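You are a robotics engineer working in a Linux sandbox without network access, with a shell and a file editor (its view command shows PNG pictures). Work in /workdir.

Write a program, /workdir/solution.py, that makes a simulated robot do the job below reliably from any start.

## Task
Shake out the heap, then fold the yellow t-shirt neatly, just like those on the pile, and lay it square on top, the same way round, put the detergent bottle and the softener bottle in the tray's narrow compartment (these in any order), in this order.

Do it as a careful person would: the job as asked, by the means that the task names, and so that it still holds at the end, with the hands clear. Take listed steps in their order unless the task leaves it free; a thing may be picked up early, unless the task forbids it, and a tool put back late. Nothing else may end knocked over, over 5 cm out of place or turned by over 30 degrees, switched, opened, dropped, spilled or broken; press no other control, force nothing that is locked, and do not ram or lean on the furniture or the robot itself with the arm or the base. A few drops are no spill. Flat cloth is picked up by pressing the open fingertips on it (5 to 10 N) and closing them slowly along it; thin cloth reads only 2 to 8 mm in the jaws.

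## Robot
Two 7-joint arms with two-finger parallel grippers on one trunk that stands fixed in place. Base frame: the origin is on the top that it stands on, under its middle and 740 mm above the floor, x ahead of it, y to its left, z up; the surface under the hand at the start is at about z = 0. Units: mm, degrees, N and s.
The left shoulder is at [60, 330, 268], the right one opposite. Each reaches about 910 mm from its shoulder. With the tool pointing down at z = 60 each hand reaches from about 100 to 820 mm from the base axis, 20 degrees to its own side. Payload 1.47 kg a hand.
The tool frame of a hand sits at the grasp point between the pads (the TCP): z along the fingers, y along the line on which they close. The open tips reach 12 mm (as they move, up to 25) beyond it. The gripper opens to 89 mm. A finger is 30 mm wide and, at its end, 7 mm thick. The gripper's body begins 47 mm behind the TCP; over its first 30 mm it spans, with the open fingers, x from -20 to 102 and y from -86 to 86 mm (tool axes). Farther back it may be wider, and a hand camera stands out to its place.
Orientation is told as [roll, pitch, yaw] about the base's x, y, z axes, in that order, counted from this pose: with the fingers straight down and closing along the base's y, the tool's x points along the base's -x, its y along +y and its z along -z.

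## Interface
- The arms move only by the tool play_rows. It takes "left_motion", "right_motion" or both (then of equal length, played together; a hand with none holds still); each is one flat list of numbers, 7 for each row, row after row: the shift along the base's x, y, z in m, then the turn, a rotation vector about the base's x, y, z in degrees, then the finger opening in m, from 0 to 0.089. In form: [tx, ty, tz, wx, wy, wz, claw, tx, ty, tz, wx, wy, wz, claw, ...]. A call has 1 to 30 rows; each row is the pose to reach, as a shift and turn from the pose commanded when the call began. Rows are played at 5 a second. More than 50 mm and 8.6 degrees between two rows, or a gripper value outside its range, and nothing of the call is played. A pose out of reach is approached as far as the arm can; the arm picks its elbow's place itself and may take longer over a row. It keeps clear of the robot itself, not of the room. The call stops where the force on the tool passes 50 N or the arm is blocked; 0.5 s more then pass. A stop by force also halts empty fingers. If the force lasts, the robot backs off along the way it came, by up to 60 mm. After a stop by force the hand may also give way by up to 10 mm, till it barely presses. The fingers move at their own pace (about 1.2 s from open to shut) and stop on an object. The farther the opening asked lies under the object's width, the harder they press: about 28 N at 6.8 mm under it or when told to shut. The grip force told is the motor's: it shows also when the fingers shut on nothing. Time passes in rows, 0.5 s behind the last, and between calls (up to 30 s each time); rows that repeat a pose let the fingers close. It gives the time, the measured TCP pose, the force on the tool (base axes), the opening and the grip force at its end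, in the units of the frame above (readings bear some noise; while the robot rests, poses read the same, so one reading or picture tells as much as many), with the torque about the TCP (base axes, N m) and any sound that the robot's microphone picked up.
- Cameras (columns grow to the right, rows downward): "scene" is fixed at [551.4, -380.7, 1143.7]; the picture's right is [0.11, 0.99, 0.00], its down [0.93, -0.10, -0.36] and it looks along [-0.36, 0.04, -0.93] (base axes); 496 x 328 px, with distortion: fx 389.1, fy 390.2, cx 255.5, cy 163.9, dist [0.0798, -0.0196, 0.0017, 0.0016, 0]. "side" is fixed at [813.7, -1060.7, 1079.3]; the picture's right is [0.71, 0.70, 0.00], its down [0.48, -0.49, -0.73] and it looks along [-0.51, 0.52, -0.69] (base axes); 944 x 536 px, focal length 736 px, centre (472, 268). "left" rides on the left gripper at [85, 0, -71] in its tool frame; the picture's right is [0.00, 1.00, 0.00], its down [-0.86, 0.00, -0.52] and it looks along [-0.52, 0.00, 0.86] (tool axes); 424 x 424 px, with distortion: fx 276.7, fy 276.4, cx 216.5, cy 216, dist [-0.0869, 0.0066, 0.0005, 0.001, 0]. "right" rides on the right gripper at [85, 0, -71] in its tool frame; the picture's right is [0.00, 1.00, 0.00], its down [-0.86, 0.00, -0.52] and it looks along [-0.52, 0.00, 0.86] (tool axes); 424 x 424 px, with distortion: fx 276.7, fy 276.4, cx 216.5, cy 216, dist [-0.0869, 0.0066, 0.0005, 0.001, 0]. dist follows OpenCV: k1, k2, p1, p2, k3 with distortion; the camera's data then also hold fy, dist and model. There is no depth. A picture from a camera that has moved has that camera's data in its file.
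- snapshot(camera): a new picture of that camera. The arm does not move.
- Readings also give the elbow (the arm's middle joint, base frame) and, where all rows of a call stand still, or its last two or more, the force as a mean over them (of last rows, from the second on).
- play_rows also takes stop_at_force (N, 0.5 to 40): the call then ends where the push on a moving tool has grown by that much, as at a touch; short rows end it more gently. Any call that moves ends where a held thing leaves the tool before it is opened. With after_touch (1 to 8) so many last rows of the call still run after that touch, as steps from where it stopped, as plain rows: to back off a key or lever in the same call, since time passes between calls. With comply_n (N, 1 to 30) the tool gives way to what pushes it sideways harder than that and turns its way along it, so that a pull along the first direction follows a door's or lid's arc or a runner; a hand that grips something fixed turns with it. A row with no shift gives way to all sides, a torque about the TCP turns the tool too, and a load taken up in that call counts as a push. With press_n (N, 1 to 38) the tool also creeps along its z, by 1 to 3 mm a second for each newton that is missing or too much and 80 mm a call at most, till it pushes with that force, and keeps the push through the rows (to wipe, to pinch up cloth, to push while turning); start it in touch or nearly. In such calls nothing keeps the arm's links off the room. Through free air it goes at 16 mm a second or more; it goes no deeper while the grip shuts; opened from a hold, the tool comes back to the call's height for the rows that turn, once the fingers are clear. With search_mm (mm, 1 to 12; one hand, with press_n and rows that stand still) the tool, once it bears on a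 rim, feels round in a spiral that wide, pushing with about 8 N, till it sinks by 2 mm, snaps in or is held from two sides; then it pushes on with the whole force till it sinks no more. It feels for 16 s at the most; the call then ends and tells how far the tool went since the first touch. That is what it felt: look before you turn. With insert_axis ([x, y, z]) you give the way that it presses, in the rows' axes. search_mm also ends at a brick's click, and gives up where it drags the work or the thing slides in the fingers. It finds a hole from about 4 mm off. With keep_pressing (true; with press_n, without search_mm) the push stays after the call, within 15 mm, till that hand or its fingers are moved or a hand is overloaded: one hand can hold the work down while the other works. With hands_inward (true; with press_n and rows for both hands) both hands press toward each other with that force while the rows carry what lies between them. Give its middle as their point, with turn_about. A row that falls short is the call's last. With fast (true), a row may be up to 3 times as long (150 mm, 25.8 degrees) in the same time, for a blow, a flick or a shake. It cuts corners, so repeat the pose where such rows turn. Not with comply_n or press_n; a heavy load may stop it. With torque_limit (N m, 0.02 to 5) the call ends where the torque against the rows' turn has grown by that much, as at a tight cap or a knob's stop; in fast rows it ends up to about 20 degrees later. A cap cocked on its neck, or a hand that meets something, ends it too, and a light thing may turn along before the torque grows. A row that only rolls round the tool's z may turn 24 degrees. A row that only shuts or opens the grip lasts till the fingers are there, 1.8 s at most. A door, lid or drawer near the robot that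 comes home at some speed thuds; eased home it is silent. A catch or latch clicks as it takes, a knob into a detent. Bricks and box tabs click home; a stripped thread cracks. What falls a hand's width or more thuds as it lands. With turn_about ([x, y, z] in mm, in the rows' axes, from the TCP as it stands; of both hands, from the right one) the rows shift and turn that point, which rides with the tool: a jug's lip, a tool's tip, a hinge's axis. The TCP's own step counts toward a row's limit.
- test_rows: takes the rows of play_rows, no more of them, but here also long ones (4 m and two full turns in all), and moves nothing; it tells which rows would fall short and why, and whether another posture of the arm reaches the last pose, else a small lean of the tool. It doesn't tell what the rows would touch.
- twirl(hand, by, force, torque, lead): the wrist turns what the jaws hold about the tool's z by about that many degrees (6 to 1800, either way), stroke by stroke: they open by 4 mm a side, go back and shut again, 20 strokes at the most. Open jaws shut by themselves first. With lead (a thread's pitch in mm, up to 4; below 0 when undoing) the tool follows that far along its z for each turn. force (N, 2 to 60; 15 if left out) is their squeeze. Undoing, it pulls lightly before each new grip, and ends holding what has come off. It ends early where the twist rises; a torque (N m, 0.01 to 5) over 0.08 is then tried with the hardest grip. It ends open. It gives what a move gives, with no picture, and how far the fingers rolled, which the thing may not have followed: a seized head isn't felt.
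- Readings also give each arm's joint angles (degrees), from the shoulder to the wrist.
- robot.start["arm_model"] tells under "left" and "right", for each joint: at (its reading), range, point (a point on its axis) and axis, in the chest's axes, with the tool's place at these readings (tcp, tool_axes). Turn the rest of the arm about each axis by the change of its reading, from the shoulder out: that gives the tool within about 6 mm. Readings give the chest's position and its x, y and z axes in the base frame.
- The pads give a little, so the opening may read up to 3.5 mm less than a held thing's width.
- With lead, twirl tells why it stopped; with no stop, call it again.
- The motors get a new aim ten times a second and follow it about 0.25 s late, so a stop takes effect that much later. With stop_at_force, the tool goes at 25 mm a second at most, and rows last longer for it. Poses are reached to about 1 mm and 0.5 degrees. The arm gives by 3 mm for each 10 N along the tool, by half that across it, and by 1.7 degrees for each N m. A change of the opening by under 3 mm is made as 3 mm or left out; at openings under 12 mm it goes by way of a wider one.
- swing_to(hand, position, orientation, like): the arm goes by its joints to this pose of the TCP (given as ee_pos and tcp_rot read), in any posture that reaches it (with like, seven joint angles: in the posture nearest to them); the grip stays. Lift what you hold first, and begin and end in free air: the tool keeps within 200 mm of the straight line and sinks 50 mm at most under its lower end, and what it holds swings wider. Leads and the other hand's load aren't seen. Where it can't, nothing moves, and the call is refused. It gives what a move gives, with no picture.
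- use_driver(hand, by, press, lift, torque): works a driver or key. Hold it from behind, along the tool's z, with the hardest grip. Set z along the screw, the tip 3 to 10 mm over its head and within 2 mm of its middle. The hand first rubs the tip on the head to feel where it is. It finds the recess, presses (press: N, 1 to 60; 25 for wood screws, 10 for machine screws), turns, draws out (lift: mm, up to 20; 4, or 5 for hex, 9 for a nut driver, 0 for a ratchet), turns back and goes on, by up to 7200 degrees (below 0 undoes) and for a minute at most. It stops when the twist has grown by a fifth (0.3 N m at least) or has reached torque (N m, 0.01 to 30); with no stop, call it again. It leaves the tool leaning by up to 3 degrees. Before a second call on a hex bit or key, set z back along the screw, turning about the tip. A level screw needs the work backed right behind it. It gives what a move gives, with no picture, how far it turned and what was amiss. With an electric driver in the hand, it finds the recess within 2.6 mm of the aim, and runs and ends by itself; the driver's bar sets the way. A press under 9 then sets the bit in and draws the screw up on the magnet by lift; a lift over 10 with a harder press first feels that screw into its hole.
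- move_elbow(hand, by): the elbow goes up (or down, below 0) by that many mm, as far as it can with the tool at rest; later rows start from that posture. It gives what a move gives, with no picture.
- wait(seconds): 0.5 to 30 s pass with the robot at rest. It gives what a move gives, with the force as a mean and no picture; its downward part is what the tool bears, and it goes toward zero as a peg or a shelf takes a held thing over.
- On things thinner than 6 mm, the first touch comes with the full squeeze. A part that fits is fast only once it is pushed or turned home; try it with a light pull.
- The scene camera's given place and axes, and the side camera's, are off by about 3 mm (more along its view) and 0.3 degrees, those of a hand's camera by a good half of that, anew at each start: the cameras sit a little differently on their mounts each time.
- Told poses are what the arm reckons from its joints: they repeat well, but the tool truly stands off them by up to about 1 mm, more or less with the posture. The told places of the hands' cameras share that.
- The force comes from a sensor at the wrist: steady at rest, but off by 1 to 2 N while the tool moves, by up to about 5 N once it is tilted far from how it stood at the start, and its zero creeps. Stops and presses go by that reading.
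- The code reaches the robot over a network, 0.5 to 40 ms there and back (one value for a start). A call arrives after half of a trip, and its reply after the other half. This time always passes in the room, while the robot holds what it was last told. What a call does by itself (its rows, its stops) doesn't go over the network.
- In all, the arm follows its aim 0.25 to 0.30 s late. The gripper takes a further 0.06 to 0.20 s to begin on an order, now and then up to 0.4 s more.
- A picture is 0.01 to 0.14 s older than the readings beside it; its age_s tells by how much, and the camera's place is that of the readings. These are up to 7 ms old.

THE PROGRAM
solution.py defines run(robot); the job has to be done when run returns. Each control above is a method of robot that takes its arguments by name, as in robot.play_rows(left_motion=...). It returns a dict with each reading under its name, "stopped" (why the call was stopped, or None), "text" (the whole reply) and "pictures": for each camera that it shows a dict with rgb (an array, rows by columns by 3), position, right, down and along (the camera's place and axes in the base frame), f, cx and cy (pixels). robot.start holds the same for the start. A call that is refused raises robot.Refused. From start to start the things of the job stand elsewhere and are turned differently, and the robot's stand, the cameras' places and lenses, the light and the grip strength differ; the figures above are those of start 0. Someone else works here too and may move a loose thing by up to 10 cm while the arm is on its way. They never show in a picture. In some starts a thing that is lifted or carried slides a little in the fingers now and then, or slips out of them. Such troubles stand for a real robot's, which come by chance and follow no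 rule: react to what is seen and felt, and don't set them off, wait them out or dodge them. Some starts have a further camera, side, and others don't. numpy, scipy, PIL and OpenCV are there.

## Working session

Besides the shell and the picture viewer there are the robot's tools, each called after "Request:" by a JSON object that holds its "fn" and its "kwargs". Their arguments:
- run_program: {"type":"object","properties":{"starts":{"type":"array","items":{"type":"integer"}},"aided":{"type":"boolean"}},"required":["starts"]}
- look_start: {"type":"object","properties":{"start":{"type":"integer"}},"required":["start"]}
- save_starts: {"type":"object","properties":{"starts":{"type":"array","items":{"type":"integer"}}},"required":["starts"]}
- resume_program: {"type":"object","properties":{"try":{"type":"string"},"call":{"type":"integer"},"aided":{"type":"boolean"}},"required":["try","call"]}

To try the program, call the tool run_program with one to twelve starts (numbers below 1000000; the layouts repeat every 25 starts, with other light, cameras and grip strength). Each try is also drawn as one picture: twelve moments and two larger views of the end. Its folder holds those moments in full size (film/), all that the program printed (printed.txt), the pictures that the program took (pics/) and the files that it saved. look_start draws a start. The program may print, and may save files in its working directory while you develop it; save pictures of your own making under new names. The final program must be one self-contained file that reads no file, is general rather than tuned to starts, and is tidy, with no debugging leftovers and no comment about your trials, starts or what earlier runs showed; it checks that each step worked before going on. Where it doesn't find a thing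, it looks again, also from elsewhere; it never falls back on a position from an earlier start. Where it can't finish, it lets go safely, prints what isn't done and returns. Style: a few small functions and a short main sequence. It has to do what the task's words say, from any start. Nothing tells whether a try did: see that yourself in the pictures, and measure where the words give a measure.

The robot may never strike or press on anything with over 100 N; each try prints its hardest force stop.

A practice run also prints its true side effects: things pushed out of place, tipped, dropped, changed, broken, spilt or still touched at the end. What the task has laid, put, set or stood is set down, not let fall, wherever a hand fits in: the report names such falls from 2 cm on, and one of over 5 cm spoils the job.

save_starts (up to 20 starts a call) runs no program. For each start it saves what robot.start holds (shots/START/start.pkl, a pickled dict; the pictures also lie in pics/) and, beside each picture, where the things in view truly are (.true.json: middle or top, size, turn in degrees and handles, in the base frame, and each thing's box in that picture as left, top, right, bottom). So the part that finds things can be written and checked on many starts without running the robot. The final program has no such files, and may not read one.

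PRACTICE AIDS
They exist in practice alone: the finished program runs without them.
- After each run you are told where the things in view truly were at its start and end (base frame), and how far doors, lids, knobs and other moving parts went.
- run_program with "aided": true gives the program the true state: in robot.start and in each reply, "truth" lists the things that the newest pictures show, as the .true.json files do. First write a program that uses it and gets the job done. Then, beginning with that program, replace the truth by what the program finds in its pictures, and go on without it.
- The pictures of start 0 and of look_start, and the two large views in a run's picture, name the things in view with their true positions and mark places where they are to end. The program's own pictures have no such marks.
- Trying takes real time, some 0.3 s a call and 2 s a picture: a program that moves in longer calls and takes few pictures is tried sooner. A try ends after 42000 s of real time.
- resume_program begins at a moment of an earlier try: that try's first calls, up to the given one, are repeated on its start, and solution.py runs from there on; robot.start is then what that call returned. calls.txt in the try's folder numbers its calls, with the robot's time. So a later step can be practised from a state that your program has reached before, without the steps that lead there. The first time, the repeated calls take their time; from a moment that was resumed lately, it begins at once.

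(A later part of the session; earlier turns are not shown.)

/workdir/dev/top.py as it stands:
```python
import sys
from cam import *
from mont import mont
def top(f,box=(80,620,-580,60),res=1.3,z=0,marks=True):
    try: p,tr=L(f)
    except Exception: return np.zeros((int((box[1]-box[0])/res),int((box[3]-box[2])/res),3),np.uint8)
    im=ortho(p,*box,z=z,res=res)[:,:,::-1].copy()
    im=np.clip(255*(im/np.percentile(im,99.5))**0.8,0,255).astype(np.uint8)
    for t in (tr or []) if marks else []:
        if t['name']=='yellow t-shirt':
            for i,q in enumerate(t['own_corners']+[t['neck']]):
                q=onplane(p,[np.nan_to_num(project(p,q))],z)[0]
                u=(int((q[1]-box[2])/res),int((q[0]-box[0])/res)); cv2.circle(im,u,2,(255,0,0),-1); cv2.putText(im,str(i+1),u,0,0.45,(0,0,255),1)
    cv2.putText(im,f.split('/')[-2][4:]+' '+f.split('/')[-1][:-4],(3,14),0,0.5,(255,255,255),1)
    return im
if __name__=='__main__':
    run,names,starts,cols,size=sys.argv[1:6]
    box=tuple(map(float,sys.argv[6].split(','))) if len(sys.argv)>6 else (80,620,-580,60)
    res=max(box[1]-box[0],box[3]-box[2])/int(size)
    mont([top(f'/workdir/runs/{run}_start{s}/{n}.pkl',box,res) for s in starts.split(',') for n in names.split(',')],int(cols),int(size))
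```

Request:
{"fn": "run_program", "kwargs": {"starts": [50,51,52,53,54,55,56,57,58,59,60,61], "aided": true}}

```text
start 50: the program ran to its end; ended at 223 s after 114 calls; force stops 0; side effects: none; picture: runs/011_start50/film.png
truly, at the start (base frame, mm): yellow t-shirt middle [-52.0, -624.0, 32.0], its own corners (two of the hem, then the upper outer ends) [[24.0, -647.0, 1.0], [-47.0, -629.0, 1.0], [-64.0, -514.0, 1.0], [-27.0, -715.0, 1.0]], the middle of its top edge [-123.0, -573.0, 5.0], 21% lying open; detergent bottle middle [376.0, -640.0, 64.0], turned 95.0 degrees; tray's narrow compartment top [198.0, 102.0, 4.0], turned 100.0 degrees; softener bottle middle [279.0, -656.0, 64.0], turned 106.0 degrees; folded yellow t-shirt middle [367.0, 134.0, 35.0], turned 101.0 degrees; folded yellow t-shirt middle [359.0, 127.0, 14.0], turned 100.0 degrees; brown offer tray middle [325.0, 125.0, 8.0], turned 100.0 degrees
truly, at the end (base frame, mm): yellow t-shirt middle [390.0, 145.0, 58.0], its own corners (two of the hem, then the upper outer ends) [[295.0, 107.0, 47.0], [277.0, 163.0, 48.0], [373.0, 142.0, 51.0], [380.0, 192.0, 47.0]], the middle of its top edge [285.0, 116.0, 55.0], 28% lying open; detergent bottle middle [209.0, 54.0, 68.0], turned -76.0 degrees; tray's narrow compartment top [200.0, 113.0, 4.0], turned 98.0 degrees; softener bottle middle [197.0, 137.0, 68.0], turned -164.0 degrees; folded yellow t-shirt middle [370.0, 140.0, 35.0], turned 99.0 degrees; folded yellow t-shirt middle [362.0, 132.0, 14.0], turned 98.0 degrees; brown offer tray middle [327.0, 132.0, 8.0], turned 98.0 degrees
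truly, parts that move: door lever turns from 0 (shut) to 40 (open) degrees: -0 at the start, -0 to -0 on the way, -0 at the end
Starting the softener bottle again: stopped in row 20 (right hand): the held thing left the tool; the commanded pose is now the measured one

start 51: the program ran to its end; ended at 241 s after 127 calls; force stops 0; side effects: none; picture: runs/011_start51/film.png
truly, at the start (base frame, mm): yellow t-shirt middle [-12.0, -678.0, 32.0], its own corners (two of the hem, then the upper outer ends) [[65.0, -661.0, 1.0], [-5.0, -680.0, 1.0], [-77.0, -588.0, 1.0], [54.0, -745.0, 1.0]], the middle of its top edge [-99.0, -668.0, 5.0], 20% lying open; detergent bottle middle [380.0, -658.0, 64.0], turned 109.0 degrees; tray's narrow compartment top [204.0, 181.0, 4.0], turned 84.0 degrees; softener bottle middle [265.0, -627.0, 64.0], turned 61.0 degrees; folded yellow t-shirt middle [375.0, 166.0, 35.0], turned 85.0 degrees; folded yellow t-shirt middle [369.0, 170.0, 14.0], turned 84.0 degrees; brown offer tray middle [332.0, 169.0, 8.0], turned 84.0 degrees
truly, at the end (base frame, mm): yellow t-shirt middle [287.0, -328.0, 8.0], its own corners (two of the hem, then the upper outer ends) [[347.0, -146.0, 2.0], [211.0, -98.0, 12.0], [311.0, -355.0, 1.0], [442.0, -423.0, 1.0]], the middle of its top edge [247.0, -528.0, 5.0], 64% lying open; detergent bottle middle [191.0, 115.0, 68.0], turned -77.0 degrees; tray's narrow compartment top [204.0, 181.0, 4.0], turned 85.0 degrees; softener bottle middle [202.0, 204.0, 68.0], turned 161.0 degrees; folded yellow t-shirt middle [375.0, 167.0, 35.0], turned 85.0 degrees; folded yellow t-shirt middle [369.0, 170.0, 14.0], turned 84.0 degrees; brown offer tray middle [332.0,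 169.0, 8.0], turned 85.0 degrees
Starting the shirt again: the shirt does not lie square on the pile
Starting the shirt again: the hem does not show
Not done: folding the shirt onto the pile (the shirt could not be folded neatly)

start 52: the program ran to its end; ended at 195 s after 106 calls; force stops 0; side effects: none; picture: runs/011_start52/film.png
truly, at the start (base frame, mm): yellow t-shirt middle [-25.0, -558.0, 32.0], its own corners (two of the hem, then the upper outer ends) [[54.0, -569.0, 1.0], [-19.0, -562.0, 1.0], [-54.0, -451.0, 1.0], [14.0, -644.0, 1.0]], the middle of its top edge [-103.0, -518.0, 5.0], 21% lying open; detergent bottle middle [439.0, -654.0, 64.0], turned 101.0 degrees; tray's narrow compartment top [215.0, 173.0, 4.0], turned 90.0 degrees; softener bottle middle [309.0, -655.0, 64.0], turned 109.0 degrees; folded yellow t-shirt middle [387.0, 174.0, 35.0], turned 90.0 degrees; folded yellow t-shirt middle [380.0, 173.0, 14.0], turned 89.0 degrees; brown offer tray middle [344.0, 173.0, 8.0], turned 90.0 degrees
truly, at the end (base frame, mm): yellow t-shirt middle [405.0, 177.0, 58.0], its own corners (two of the hem, then the upper outer ends) [[321.0, 153.0, 47.0], [357.0, 236.0, 61.0], [377.0, 201.0, 55.0], [383.0, 218.0, 47.0]], the middle of its top edge [285.0, 176.0, 47.0], 29% lying open; detergent bottle middle [215.0, 109.0, 68.0], turned -79.0 degrees; tray's narrow compartment top [215.0, 173.0, 4.0], turned 90.0 degrees; softener bottle middle [376.0, -445.0, 64.0], turned 154.0 degrees; folded yellow t-shirt middle [387.0, 174.0, 35.0], turned 90.0 degrees; folded yellow t-shirt middle [380.0, 173.0, 14.0], turned 89.0 degrees; brown offer tray middle [344.0, 173.0, 8.0], turned 90.0 degrees
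Starting the softener bottle again: stopped in row 12 (right hand): the held thing left the tool; the commanded pose is now the measured one
Starting the softener bottle again: stopped in row 1 (right hand): the held thing left the tool; the commanded pose is now the measured one
Not done: putting the softener bottle in the tray (too many attempts failed)

start 53: the program ran to its end; ended at 195 s after 102 calls; force stops 0; side effects: none; picture: runs/011_start53/film.png
truly, at the start (base frame, mm): yellow t-shirt middle [37.0, -564.0, 32.0], its own corners (two of the hem, then the upper outer ends) [[116.0, -567.0, 1.0], [43.0, -568.0, 1.0], [-2.0, -461.0, 1.0], [84.0, -646.0, 1.0]], the middle of its top edge [-44.0, -533.0, 5.0], 21% lying open; detergent bottle middle [531.0, -630.0, 64.0], turned 75.0 degrees; tray's narrow compartment top [300.0, 149.0, 4.0], turned 95.0 degrees; softener bottle middle [439.0, -651.0, 64.0], turned 98.0 degrees; folded yellow t-shirt middle [471.0, 166.0, 35.0], turned 96.0 degrees; brown offer tray middle [428.0, 161.0, 8.0], turned 95.0 degrees; folded yellow t-shirt middle [463.0, 161.0, 14.0], turned 95.0 degrees
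truly, at the end (base frame, mm): yellow t-shirt middle [484.0, 170.0, 58.0], its own corners (two of the hem, then the upper outer ends) [[401.0, 147.0, 47.0], [374.0, 200.0, 47.0], [475.0, 172.0, 51.0], [452.0, 213.0, 47.0]], the middle of its top edge [371.0, 158.0, 50.0], 28% lying open; detergent bottle middle [307.0, 84.0, 68.0], turned -100.0 degrees; tray's narrow compartment top [300.0, 149.0, 4.0], turned 95.0 degrees; softener bottle middle [299.0, 172.0, 68.0], turned -178.0 degrees; folded yellow t-shirt middle [471.0, 166.0, 35.0], turned 96.0 degrees; folded yellow t-shirt middle [463.0, 161.0, 14.0], turned 95.0 degrees; brown offer tray middle [428.0, 161.0, 8.0], turned 95.0 degrees

start 54: the program ran to its end; ended at 213 s after 117 calls; force stops 0; side effects: none; picture: runs/011_start54/film.png
truly, at the start (base frame, mm): yellow t-shirt middle [72.0, -638.0, 32.0], its own corners (two of the hem, then the upper outer ends) [[151.0, -631.0, 1.0], [79.0, -642.0, 1.0], [19.0, -542.0, 1.0], [130.0, -713.0, 1.0]], the middle of its top edge [-13.0, -619.0, 5.0], 21% lying open; detergent bottle middle [539.0, -630.0, 64.0], turned 75.0 degrees; tray's narrow compartment top [296.0, 155.0, 4.0], turned 92.0 degrees; softener bottle middle [355.0, -641.0, 64.0], turned 111.0 degrees; folded yellow t-shirt middle [468.0, 162.0, 35.0], turned 92.0 degrees; folded yellow t-shirt middle [459.0, 159.0, 14.0], turned 91.0 degrees; brown offer tray middle [425.0, 159.0, 8.0], turned 92.0 degrees
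truly, at the end (base frame, mm): yellow t-shirt middle [478.0, 166.0, 58.0], its own corners (two of the hem, then the upper outer ends) [[391.0, 147.0, 47.0], [371.0, 201.0, 47.0], [461.0, 149.0, 50.0], [459.0, 211.0, 47.0]], the middle of its top edge [366.0, 157.0, 51.0], 28% lying open; detergent bottle middle [293.0, 91.0, 68.0], turned -99.0 degrees; tray's narrow compartment top [296.0, 155.0, 4.0], turned 92.0 degrees; softener bottle middle [367.0, -526.0, 64.0], turned 136.0 degrees; folded yellow t-shirt middle [468.0, 162.0, 35.0], turned 92.0 degrees; folded yellow t-shirt middle [459.0, 159.0, 14.0], turned 91.0 degrees; brown offer tray middle [425.0, 159.0, 8.0], turned 92.0 degrees
Starting the softener bottle again: stopped in row 9 (right hand): the held thing left the tool; the commanded pose is now the measured one
Starting the softener bottle again: stopped in row 1 (right hand): the held thing left the tool; the commanded pose is now the measured one
Not done: putting the softener bottle in the tray (too many attempts failed)
Starting the detergent bottle again: stopped in row 30 (right hand): the held thing left the tool; the commanded pose is now the measured one

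start 55: the program ran to its end; ended at 193 s after 103 calls; force stops 0; side effects: none; picture: runs/011_start55/film.png
truly, at the start (base frame, mm): yellow t-shirt middle [66.0, -649.0, 32.0], its own corners (two of the hem, then the upper outer ends) [[144.0, -635.0, 1.0], [73.0, -651.0, 1.0], [5.0, -557.0, 1.0], [130.0, -718.0, 1.0]], the middle of its top edge [-20.0, -636.0, 5.0], 20% lying open; detergent bottle middle [513.0, -639.0, 64.0], turned 114.0 degrees; tray's narrow compartment top [294.0, 143.0, 4.0], turned 90.0 degrees; softener bottle middle [374.0, -629.0, 64.0], turned 98.0 degrees; door lever middle [-222.0, -1011.0, 281.0], turned to -0.0 degrees (shut 0.0, open 40.0); folded yellow t-shirt middle [465.0, 146.0, 35.0], turned 91.0 degrees; brown offer tray middle [422.0, 144.0, 8.0], turned 90.0 degrees; folded yellow t-shirt middle [458.0, 145.0, 14.0], turned 90.0 degrees
truly, at the end (base frame, mm): yellow t-shirt middle [478.0, 152.0, 58.0], its own corners (two of the hem, then the upper outer ends) [[387.0, 133.0, 47.0], [379.0, 190.0, 47.0], [463.0, 174.0, 56.0], [460.0, 199.0, 47.0]], the middle of its top edge [363.0, 142.0, 52.0], 28% lying open; detergent bottle middle [295.0, 84.0, 68.0], turned -65.0 degrees; tray's narrow compartment top [294.0, 143.0, 4.0], turned 90.0 degrees; softener bottle middle [294.0, 174.0, 68.0], turned -82.0 degrees; folded yellow t-shirt middle [465.0, 146.0, 35.0], turned 91.0 degrees; folded yellow t-shirt middle [458.0, 145.0, 14.0], turned 90.0 degrees; brown offer tray middle [422.0, 144.0, 8.0], turned 90.0 degrees
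truly, parts that move: door lever turns from 0 (shut) to 40 (open) degrees: -0 at the start, -0 to -0 on the way, -0 at the end

start 56: the program ran to its end; ended at 196 s after 103 calls; force stops 0; side effects: none; picture: runs/011_start56/film.png
truly, at the start (base frame, mm): yellow t-shirt middle [44.0, -648.0, 32.0], its own corners (two of the hem, then the upper outer ends) [[123.0, -647.0, 1.0], [50.0, -652.0, 1.0], [-2.0, -548.0, 1.0], [96.0, -727.0, 1.0]], the middle of its top edge [-39.0, -622.0, 5.0], 21% lying open; detergent bottle middle [423.0, -660.0, 64.0], turned 79.0 degrees; tray's narrow compartment top [198.0, 204.0, 4.0], turned 78.0 degrees; softener bottle middle [287.0, -651.0, 64.0], turned 97.0 degrees; folded yellow t-shirt middle [366.0, 168.0, 35.0], turned 78.0 degrees; folded yellow t-shirt middle [360.0, 174.0, 14.0], turned 77.0 degrees; brown offer tray middle [324.0, 176.0, 8.0], turned 78.0 degrees
truly, at the end (base frame, mm): yellow t-shirt middle [376.0, 171.0, 59.0], its own corners (two of the hem, then the upper outer ends) [[260.0, 158.0, 47.0], [288.0, 208.0, 47.0], [359.0, 179.0, 52.0], [380.0, 205.0, 49.0]], the middle of its top edge [270.0, 190.0, 53.0], 28% lying open; detergent bottle middle [184.0, 144.0, 68.0], turned -113.0 degrees; tray's narrow compartment top [198.0, 204.0, 4.0], turned 78.0 degrees; softener bottle middle [203.0, 232.0, 68.0], turned -94.0 degrees; folded yellow t-shirt middle [366.0, 168.0, 35.0], turned 78.0 degrees; folded yellow t-shirt middle [360.0, 174.0, 14.0], turned 77.0 degrees; brown offer tray middle [324.0, 176.0, 8.0], turned 78.0 degrees

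start 57: the program ran to its end; ended at 170 s after 88 calls; force stops 0; side effects: none; picture: runs/011_start57/film.png
truly, at the start (base frame, mm): yellow t-shirt middle [90.0, -563.0, 32.0], its own corners (two of the hem, then the upper outer ends) [[165.0, -591.0, 1.0], [95.0, -569.0, 1.0], [85.0, -453.0, 1.0], [110.0, -656.0, 1.0]], the middle of its top edge [23.0, -509.0, 5.0], 21% lying open; detergent bottle middle [557.0, -633.0, 64.0], turned 75.0 degrees; tray's narrow compartment top [303.0, 153.0, 4.0], turned 84.0 degrees; softener bottle middle [368.0, -634.0, 64.0], turned 87.0 degrees; folded yellow t-shirt middle [474.0, 137.0, 35.0], turned 84.0 degrees; folded yellow t-shirt middle [468.0, 141.0, 14.0], turned 83.0 degrees; brown offer tray middle [431.0, 140.0, 8.0], turned 84.0 degrees; door lever middle [-222.0, -1011.0, 281.0], turned to -0.0 degrees (shut 0.0, open 40.0)
truly, at the end (base frame, mm): yellow t-shirt middle [289.0, -274.0, 6.0], its own corners (two of the hem, then the upper outer ends) [[390.0, -292.0, 6.0], [229.0, -529.0, 7.0], [467.0, -399.0, 1.0], [205.0, -26.0, 1.0]], the middle of its top edge [389.0, -152.0, 2.0], 60% lying open; detergent bottle middle [294.0, 89.0, 68.0], turned -111.0 degrees; tray's narrow compartment top [303.0, 153.0, 4.0], turned 84.0 degrees; softener bottle middle [304.0, 178.0, 68.0], turned -100.0 degrees; folded yellow t-shirt middle [474.0, 137.0, 35.0], turned 84.0 degrees; folded yellow t-shirt middle [468.0, 141.0, 14.0], turned 83.0 degrees; brown offer tray middle [431.0, 140.0, 8.0], turned 84.0 degrees
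truly, parts that move: door lever turns from 0 (shut) to 40 (open) degrees: -0 at the start, -0 to -0 on the way, -0 at the end
Starting the shirt again: the hem does not show
Starting the shirt again: the hem does not show
Not done: folding the shirt onto the pile (the shirt could not be folded neatly)

start 58: the program ran to its end; ended at 187 s after 105 calls; force stops 0; side effects: none; picture: runs/011_start58/film.png
truly, at the start (base frame, mm): yellow t-shirt middle [52.0, -559.0, 32.0], its own corners (two of the hem, then the upper outer ends) [[130.0, -575.0, 1.0], [57.0, -564.0, 1.0], [29.0, -451.0, 1.0], [86.0, -648.0, 1.0]], the middle of its top edge [-24.0, -516.0, 5.0], 21% lying open; detergent bottle middle [506.0, -631.0, 64.0], turned 84.0 degrees; tray's narrow compartment top [310.0, 144.0, 4.0], turned 86.0 degrees; softener bottle middle [387.0, -647.0, 64.0], turned 79.0 degrees; folded yellow t-shirt middle [482.0, 133.0, 35.0], turned 86.0 degrees; folded yellow t-shirt middle [475.0, 136.0, 14.0], turned 85.0 degrees; brown offer tray middle [438.0, 135.0, 8.0], turned 86.0 degrees; door lever middle [-222.0, -1011.0, 281.0], turned to -0.0 degrees (shut 0.0, open 40.0)
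truly, at the end (base frame, mm): yellow t-shirt middle [498.0, 133.0, 57.0], its own corners (two of the hem, then the upper outer ends) [[399.0, 118.0, 47.0], [400.0, 185.0, 47.0], [470.0, 120.0, 51.0], [499.0, 180.0, 47.0]], the middle of its top edge [393.0, 129.0, 56.0], 29% lying open; detergent bottle middle [511.0, -365.0, 64.0], turned -172.0 degrees; tray's narrow compartment top [310.0, 144.0, 4.0], turned 86.0 degrees; softener bottle middle [308.0, 173.0, 68.0], turned 158.0 degrees; folded yellow t-shirt middle [482.0, 133.0, 35.0], turned 86.0 degrees; folded yellow t-shirt middle [475.0, 136.0, 14.0], turned 85.0 degrees; brown offer tray middle [438.0, 135.0, 8.0], turned 86.0 degrees
truly, parts that move: door lever turns from 0 (shut) to 40 (open) degrees: -0 at the start, -0 to -0 on the way, -0 at the end
Starting the detergent bottle again: stopped in row 19 (right hand): the held thing left the tool; the commanded pose is now the measured one
Starting the detergent bottle again: stopped in row 5 (right hand): the held thing left the tool; the commanded pose is now the measured one
Not done: putting the detergent bottle in the tray (too many attempts failed)

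start 59: the program ran to its end; ended at 204 s after 102 calls; force stops 0; side effects: none; picture: runs/011_start59/film.png
truly, at the start (base frame, mm): yellow t-shirt middle [-62.0, -656.0, 32.0], its own corners (two of the hem, then the upper outer ends) [[16.0, -641.0, 1.0], [-55.0, -658.0, 1.0], [-123.0, -564.0, 1.0], [2.0, -725.0, 1.0]], the middle of its top edge [-148.0, -644.0, 5.0], 21% lying open; detergent bottle middle [394.0, -654.0, 64.0], turned 69.0 degrees; tray's narrow compartment top [211.0, 164.0, 4.0], turned 87.0 degrees; softener bottle middle [287.0, -659.0, 64.0], turned 89.0 degrees; folded yellow t-shirt middle [382.0, 155.0, 35.0], turned 87.0 degrees; folded yellow t-shirt middle [375.0, 157.0, 14.0], turned 86.0 degrees; brown offer tray middle [339.0, 156.0, 8.0], turned 87.0 degrees
truly, at the end (base frame, mm): yellow t-shirt middle [399.0, 153.0, 58.0], its own corners (two of the hem, then the upper outer ends) [[298.0, 150.0, 47.0], [282.0, 200.0, 47.0], [386.0, 144.0, 56.0], [395.0, 207.0, 47.0]], the middle of its top edge [291.0, 144.0, 57.0], 28% lying open; detergent bottle middle [204.0, 97.0, 68.0], turned -115.0 degrees; tray's narrow compartment top [211.0, 164.0, 4.0], turned 87.0 degrees; softener bottle middle [210.0, 189.0, 68.0], turned 175.0 degrees; folded yellow t-shirt middle [382.0, 155.0, 35.0], turned 87.0 degrees; folded yellow t-shirt middle [375.0, 157.0, 14.0], turned 86.0 degrees; brown offer tray middle [339.0, 156.0, 8.0], turned 87.0 degrees
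truly, parts that move: door lever turns from 0 (shut) to 40 (open) degrees: -0 at the start, -0 to -0 on the way, -0 at the end

start 60: the program ran to its end; ended at 200 s after 102 calls; force stops 0; side effects: none; picture: runs/011_start60/film.png
truly, at the start (base frame, mm): yellow t-shirt middle [-60.0, -575.0, 32.0], its own corners (two of the hem, then the upper outer ends) [[18.0, -563.0, 1.0], [-53.0, -577.0, 1.0], [-119.0, -481.0, 1.0], [2.0, -646.0, 1.0]], the middle of its top edge [-146.0, -560.0, 5.0], 21% lying open; detergent bottle middle [412.0, -630.0, 64.0], turned 62.0 degrees; tray's narrow compartment top [196.0, 191.0, 4.0], turned 83.0 degrees; softener bottle middle [294.0, -642.0, 64.0], turned 102.0 degrees; folded yellow t-shirt middle [367.0, 171.0, 35.0], turned 83.0 degrees; folded yellow t-shirt middle [361.0, 176.0, 14.0], turned 82.0 degrees; brown offer tray middle [324.0, 174.0, 8.0], turned 83.0 degrees
truly, at the end (base frame, mm): yellow t-shirt middle [376.0, 171.0, 58.0], its own corners (two of the hem, then the upper outer ends) [[267.0, 158.0, 47.0], [283.0, 205.0, 47.0], [357.0, 161.0, 50.0], [365.0, 224.0, 47.0]], the middle of its top edge [266.0, 176.0, 55.0], 29% lying open; detergent bottle middle [189.0, 125.0, 68.0], turned -124.0 degrees; tray's narrow compartment top [196.0, 191.0, 4.0], turned 83.0 degrees; softener bottle middle [199.0, 216.0, 68.0], turned -179.0 degrees; folded yellow t-shirt middle [367.0, 171.0, 35.0], turned 83.0 degrees; folded yellow t-shirt middle [361.0, 176.0, 14.0], turned 82.0 degrees; brown offer tray middle [324.0, 174.0, 8.0], turned 83.0 degrees

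start 61: the program ran to its end; ended at 222 s after 111 calls; force stops 0; side effects: none; picture: runs/011_start61/film.png
truly, at the start (base frame, mm): yellow t-shirt middle [-34.0, -647.0, 32.0], its own corners (two of the hem, then the upper outer ends) [[43.0, -627.0, 1.0], [-27.0, -649.0, 1.0], [-102.0, -560.0, 1.0], [35.0, -711.0, 1.0]], the middle of its top edge [-121.0, -641.0, 5.0], 20% lying open; detergent bottle middle [431.0, -633.0, 64.0], turned 59.0 degrees; tray's narrow compartment top [197.0, 164.0, 4.0], turned 88.0 degrees; softener bottle middle [290.0, -635.0, 64.0], turned 60.0 degrees; folded yellow t-shirt middle [369.0, 160.0, 35.0], turned 89.0 degrees; folded yellow t-shirt middle [362.0, 161.0, 14.0], turned 88.0 degrees; brown offer tray middle [326.0, 160.0, 8.0], turned 88.0 degrees
truly, at the end (base frame, mm): yellow t-shirt middle [386.0, 159.0, 57.0], its own corners (two of the hem, then the upper outer ends) [[293.0, 152.0, 47.0], [270.0, 223.0, 47.0], [379.0, 148.0, 55.0], [368.0, 199.0, 47.0]], the middle of its top edge [281.0, 163.0, 54.0], 29% lying open; detergent bottle middle [199.0, 102.0, 68.0], turned -123.0 degrees; tray's narrow compartment top [197.0, 164.0, 4.0], turned 88.0 degrees; softener bottle middle [201.0, 190.0, 68.0], turned -120.0 degrees; folded yellow t-shirt middle [369.0, 160.0, 35.0], turned 89.0 degrees; folded yellow t-shirt middle [362.0, 161.0, 14.0], turned 88.0 degrees; brown offer tray middle [326.0, 160.0, 8.0], turned 88.0 degrees
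Starting the softener bottle again: stopped in row 1 (right hand): the held thing left the tool; the commanded pose is now the measured one
```

```bash
cd /workdir/dev; python3 endv.py 011 end 50,51,52,53,54,55,56,58,59,60,61 4 380; cd ../runs; grep -H "CHECK\|^hem\|^halve\|^stack" 011_start*/log.txt | cut -c5-200
```

```text
start50/log.txt:hem 0.93 [ 470. -274.    0.] 176.0
start50/log.txt:halve [ 442.2 -257.     0. ] 314.37
start50/log.txt:stack [ 274. -232.    0.] -2.65 223.87 pile [373.7 141.2   0. ] 8.0
start50/log.txt:CHECK beyond [-1.4  4.9  6.3  8.9] print [35.2 -5.4] 4600.0
start51/log.txt:hem 0.91 [ 504. -250.    0.] 180.0
start51/log.txt:halve [ 431.1 -259.1    0. ] 334.82
start51/log.txt:stack [ 270. -192.    0.] -19.25 217.53 pile [373.  167.5   0. ] -5.0
start51/log.txt:CHECK beyond [ 8.3  2.3 32.2 12.5] print [ 47.1 -19.1] 3600.0
start51/log.txt:hem 0.56 [ 412. -254.    0.] -172.0
start52/log.txt:hem 0.97 [ 482. -268.    0.] 180.0
start52/log.txt:halve [ 446.8 -254.     0. ] 313.05
start52/log.txt:stack [ 272. -232.    0.] -1.4 227.92 pile [389.5 174.    0. ] 0.0
start52/log.txt:CHECK beyond [-1.   3.5  6.   7.5] print [23.3  1. ] 4564.0
start53/log.txt:hem 0.94 [ 482. -250.    0.] -176.0
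start53/log.txt:halve [ 434. -254.    0.] 320.0
start53/log.txt:stack [ 278. -230.    0.] -1.97 225.05 pile [473.7 166.4   0. ] 6.0
start53/log.txt:CHECK beyond [2.  1.2 5.5 7.9] print [27.3 -6.9] 5260.0
start54/log.txt:hem 0.96 [ 488. -278.    0.] 178.0
start54/log.txt:halve [ 438.3 -251.     0. ] 322.36
start54/log.txt:stack [ 276. -236.    0.] -0.56 225.13 pile [466.2 162.1   0. ] 2.0
start54/log.txt:CHECK beyond [ 4.2  1.1  0.5 10.8] print [24.2 -0.7] 4844.0
start55/log.txt:hem 0.91 [ 486. -262.    0.] -178.0
start55/log.txt:halve [ 430. -252.    0.] 320.0
start55/log.txt:stack [ 274. -230.    0.] -1.97 229.05 pile [465.5 147.    0. ] 0.0
start55/log.txt:CHECK beyond [ 1.  -1.5  4.   8.5] print [29.1 -7.7] 5268.0
start56/log.txt:hem 0.94 [ 492. -282.    0.] 178.0
start56/log.txt:halve [ 439.7 -251.7    0. ] 316.78
start56/log.txt:stack [ 274. -240.    0.] -0.28 227.57 pile [366.8 169.6   0. ] -12.0
start56/log.txt:CHECK beyond [ 1.1  9.8  5.6 10.8] print [29.2 -1.3] 4592.0
start57/log.txt:hem 0.65 [ 450. -290.    0.] 168.0
start57/log.txt:hem 0.63 [ 444. -250.    0.] -168.0
start58/log.txt:hem 0.92 [ 486. -274.    0.] 180.0
start58/log.txt:halve [ 438.3 -256.     0. ] 316.37
start58/log.txt:stack [ 268. -222.    0.] -4.76 227.22 pile [479.7 132.5   0. ] -4.0
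start58/log.txt:CHECK beyond [ 2.6 11.6 12.1 12.8] print [43.1 -7.5] 4404.0
start59/log.txt:hem 0.91 [ 482. -270.    0.] 178.0
start59/log.txt:halve [ 434.7 -254.3    0. ] 320.04
start59/log.txt:stack [ 270. -228.    0.] -2.81 223.91 pile [382.1 151.8   0. ] -3.0
start59/log.txt:CHECK beyond [-3.7  5.8  6.3  3.5] print [ 36.6 -15.6] 5432.0
start60/log.txt:hem 0.9 [ 494. -288.    0.] 178.0
start60/log.txt:halve [ 442. -248.    0.] 316.0
start60/log.txt:stack [ 282. -244.    0.] 1.66 226.34 pile [367.5 169.8   0. ] -7.0
start60/log.txt:CHECK beyond [-1.2  2.5  0.3  9.4] print [23.6 -9.7] 5580.0
start61/log.txt:hem 0.95 [ 466. -268.    0.] 178.0
start61/log.txt:halve [ 436.1 -255.     0. ] 314.37
start61/log.txt:stack [ 272. -238.    0.] 0.14 224.28 pile [368.7 160.4   0. ] -2.0
start61/log.txt:CHECK beyond [-9.2  9.7  7.9  9.7] print [37.9 -7. ] 5388.0
```

View /workdir/dev/v.png

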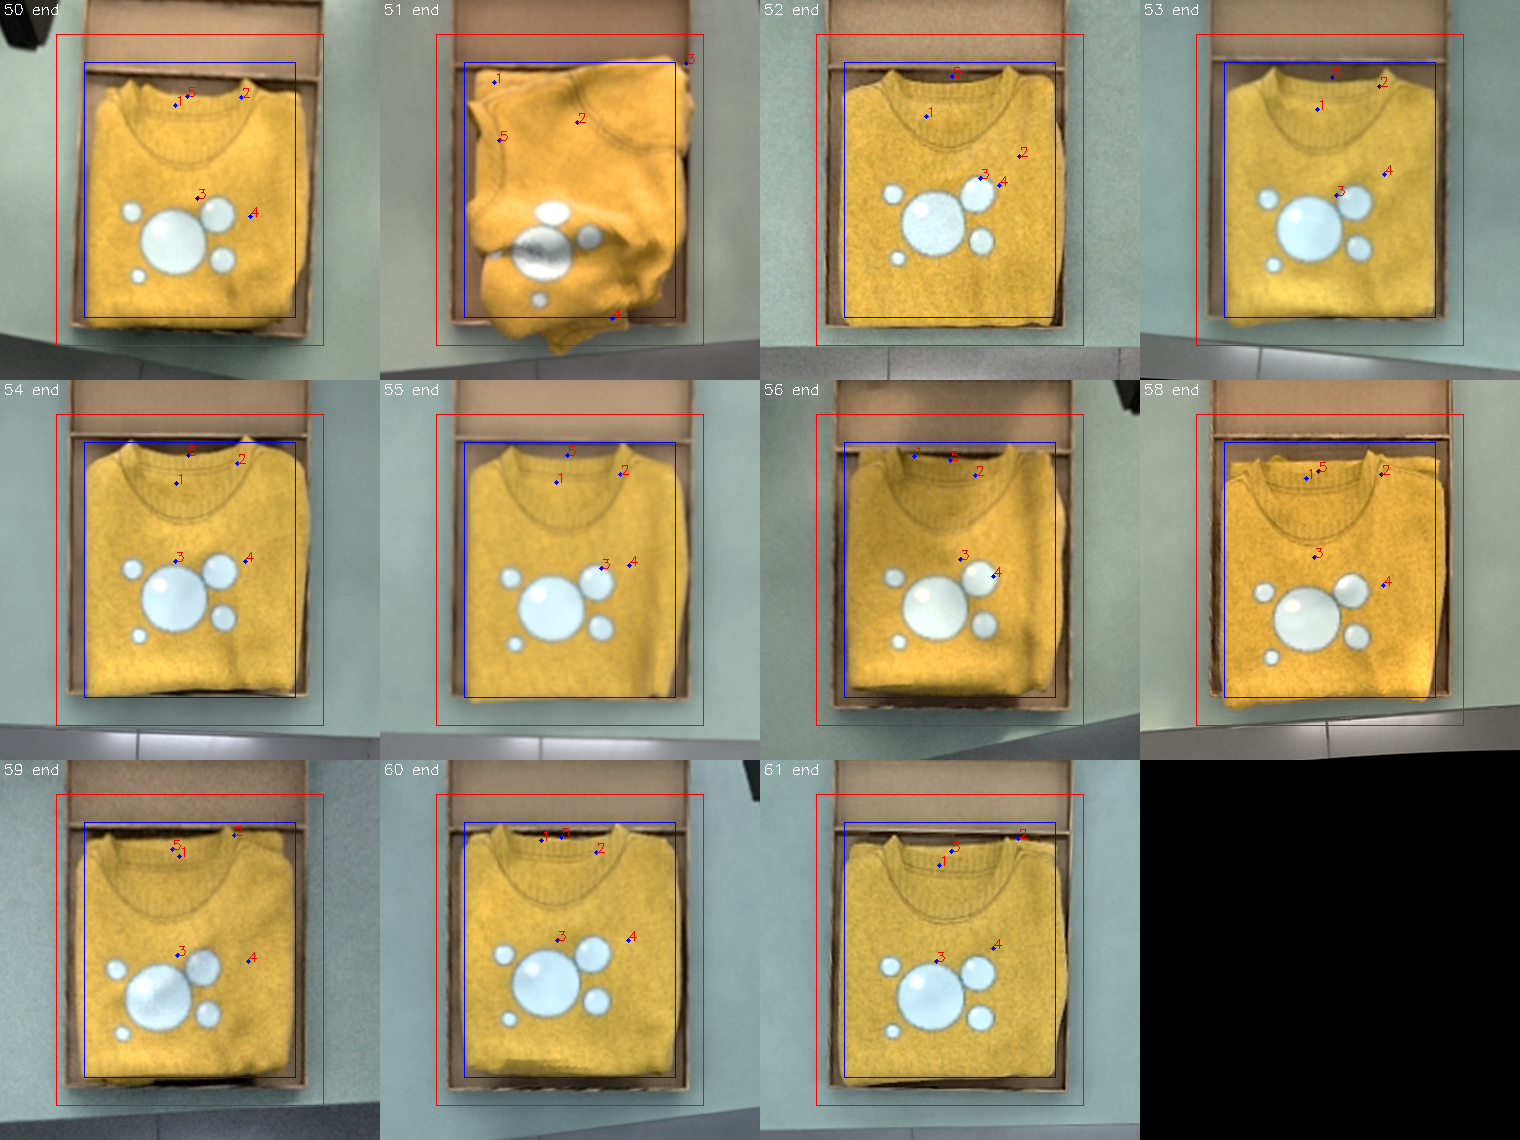

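```bash
cd /workdir/dev; python3 top.py 011 drag,A,B,C 51,57,58,50 4 370 60,660,-600,60; grep -v "^TEXT" ../runs/011_start51/log.txt | head -70 | cut -c1-190
```

```text
TRUTH find [[65, -661, 1], [-5, -680, 1], [-77, -588, 1], [54, -745, 1], [-99, -668, 5]] {'top_z': 111.0, 'lies_open': 0.2}
PIC find call 2
TRUTH find [[65, -661, 1], [-5, -680, 1], [-77, -588, 1], [54, -745, 1], [-99, -668, 5]] {'top_z': 111.0, 'lies_open': 0.2}
PIC find2 call 4
TRUTH heap [[65, -661, 1], [-5, -680, 1], [-77, -588, 1], [54, -745, 1], [-99, -668, 5]] {'top_z': 111.0, 'lies_open': 0.2}
PIC heap call 6
TIME pinched 18.0 255 call 9
   l [415. 155. 364.] 0 [14.  1.] F [-0.2 -0.1  0.5] w 88.8 q [ 25 -26   4 119  -6  75  30]
   r [  71. -761.    2.] -143 [ 0. -0.] F [0.2 0.  5.5] w 2.9 q [-76  15 -12 137   7  28  50]
TRUTH drag [[313, -219, 38], [307, -102, 2], [381, -84, 1], [353, -527, 65], [454, -306, 2]] {'top_z': 71.0, 'lies_open': 0.47}
PIC drag call 14
TIME pinched 36.5 720 call 17
   l [376. -88.   4.] 0 [ 0. -0.] F [-0.6 -0.9  7.2] w 3.1 q [ 49  27   4 116  -2  36  54]
   r [ 359. -540.   65.] 20 [-0.  0.] F [ 0.1  0.1 -0.2] w 2.4 q [-38  -6   3 149   0  37 -56]
span 435.49 0.4
span 465.49 0.75
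span 480.49 1.05
span 495.49 1.85
TRUTH A [[484, -393, 2], [495, -99, 13], [224, -31, 1], [205, -491, 16], [293, -258, 6]] {'top_z': 23.0, 'lies_open': 0.71}
PIC A call 26
hem 0.91 [ 504. -250.    0.] 180.0
TIME pinched 59.2 1161 call 29
   l [ 493. -142.    2.] 90 [-0. -0.] F [-2.  -0.3  6.9] w 1.9 q [ 48  47  -2  82   2  51 136]
   r [ 493. -365.    2.] -90 [-0. -0.] F [-1.4 -0.4  6.8] w 2.4 q [-41  18  35 136 -21  30 101]
TIME hem up 65.7 1296 call 32
   l [ 189. -143.  471.] 90 [ 0. -1.] F [-0.4 -0.3  0.3] w 1.9 q [ 68  14  10  54  -3 111 166]
   r [ 190. -366.  471.] -90 [-31.   8.] F [-0.8  0.6 -0.1] w 2.4 q [-44 -28  17  97   0 142  60]
TRUTH hem_side [[208, -376, 455], [208, -132, 465], [230, -94, 125], [171, -374, 110], [227, -242, 36]] {'top_z': 482.0, 'lies_open': 0.19}
PIC hem_side call 33
TIME laid B 69.4 1376 call 34
   l [ 634. -144.   19.] 90 [ 7. -6.] F [-0.5 -0.1 -0.2] w 1.9 q [ 40  64  -1  52   1  56 129]
   r [ 635. -367.   19.] -90 [0. 0.] F [-0.1  0.2  0.3] w 2.4 q [-31  39  32 101 -26  48 103]
TRUTH B [[550, -406, -109], [561, -104, -104], [338, -111, 1], [313, -430, 1], [221, -251, 2]] {'top_z': 40.0, 'lies_open': 0.67}
PIC B call 38
collar 0.88 [ 236. -152.    0.] -20.0 4604.0 [ 128.1 -108.7    0. ]
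halve [ 431.1 -259.1    0. ] 334.82
TIME pinched 84.6 1738 call 41
   l [ 499. -143.    2.] -119 [ 0. -0.] F [-0.4  0.1  7.2] w 4.3 q [ 44  48   4  81  -4  51 -69]
   r [ 368. -378.    4.] -119 [ 0. -0.] F [ 0.3 -0.6  6.7] w 4.3 q [-84 -16  83 160  36  26  84]
TRUTH hang_side [[280, -279, 30], [302, -76, 156], [226, -93, 77], [270, -415, 247], [215, -341, 116]] {'top_z': 304.0, 'lies_open': 0.2}
PIC hang_side call 44
TIME unwound 100.6 2176 call 49
   l [416. 155. 365.] 0 [14.  1.] F [-0.2  0.2  0.4] w 88.8 q [ 38 -26  -5 119 -11  76  35]
   r [ 482. -281.  463.] 0 [4. 0.] F [-0.2 -0.3  0. ] w 88.8 q [  5  -6   2  81   0 101   7]
TRUTH C [[310, -284, 5], [392, -89, 2], [293, -84, 8], [503, -432, 1], [321, -335, 9]] {'top_z': 37.0, 'lies_open': 0.51}
PIC C call 50
TRUTH tray [[310, -284, 5], [392, -89, 2], [293, -84, 8], [503, -432, 1], [321, -335, 9]] {'top_z': 37.0, 'lies_open': 0.51}
PIC tray call 51
tray 0.99 [197.9 182.7   0. ] -5.0
collar 0.86 [ 270. -192.    0.] -6.0 4172.0 [165.8 -76.7   0. ]
stack [ 270. -192.    0.] -19.25 217.53 pile [373.  167.5   0. ] -5.0
TIME pinched 109.7 2423 call 54
   l [ 345. -123.    5.] -19 [ 7. -3.] F [ 0.1 -0.9  7. ] w 7.2 q [ 58  26   1 120 -11  28  49]
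   r [ 491. -171.    3.] -19 [-7.  2.] F [-0.8 -1.1  6.1] w 3.1 q [ 11  21   8 125   2  39  36]
TIME over 115.7 2701 call 57
   l [317. 299. 405.] -6 [ 4. 45.] F [ 0.  -0.6  0.7] w 6.7 q [ 43 -26   2 117 -36 117  31]
   r [470. 284. 403.] -6 [-12.  47.] F [ 0.   0.1 -0.2] w 3.1 q [29 36 28 56 25 64 48]
TRUTH over_side [[296, 346, 235], [328, 316, 324], [263, 310, 422], [514, 251, 96], [337, 298, 204]] {'top_z': 430.0, 'lies_open': 0.13}
PIC over_side call 58
TRUTH C_side [[264, 83, 56], [303, 32, 102], [237, 12, 175], [493, 194, 23], [325, 101, 47]] {'top_z': 202.0, 'lies_open': 0.3}
PIC C_side call 60
TRUTH None [[273, 107, 54], [315, 178, 47], [271, 280, 26], [493, 194, 22], [325, 107, 47]] {'top_z': 99.0, 'lies_open': 0.31}
TRUTH tray [[273, 107, 54], [315, 178, 47], [271, 280, 26], [493, 194, 22], [325, 107, 47]] {'top_z': 99.0, 'lies_open': 0.31}
PIC tray2 call 66
tray 0.99 [199.9 182.7   0. ] -5.0
TRUTH end [[273, 107, 54], [315, 178, 47], [271, 280, 26], [493, 194, 22], [325, 107, 47]] {'top_z': 99.0, 'lies_open': 0.31}
PIC end call 67
TRUTH end_side [[273, 107, 54], [315, 178, 47], [271, 280, 26], [493, 194, 22], [325, 107, 47]] {'top_z': 99.0, 'lies_open': 0.31}
PIC end_side call 68
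CHECK beyond [ 8.3  2.3 32.2 12.5] print [ 47.1 -19.1] 3600.0
```

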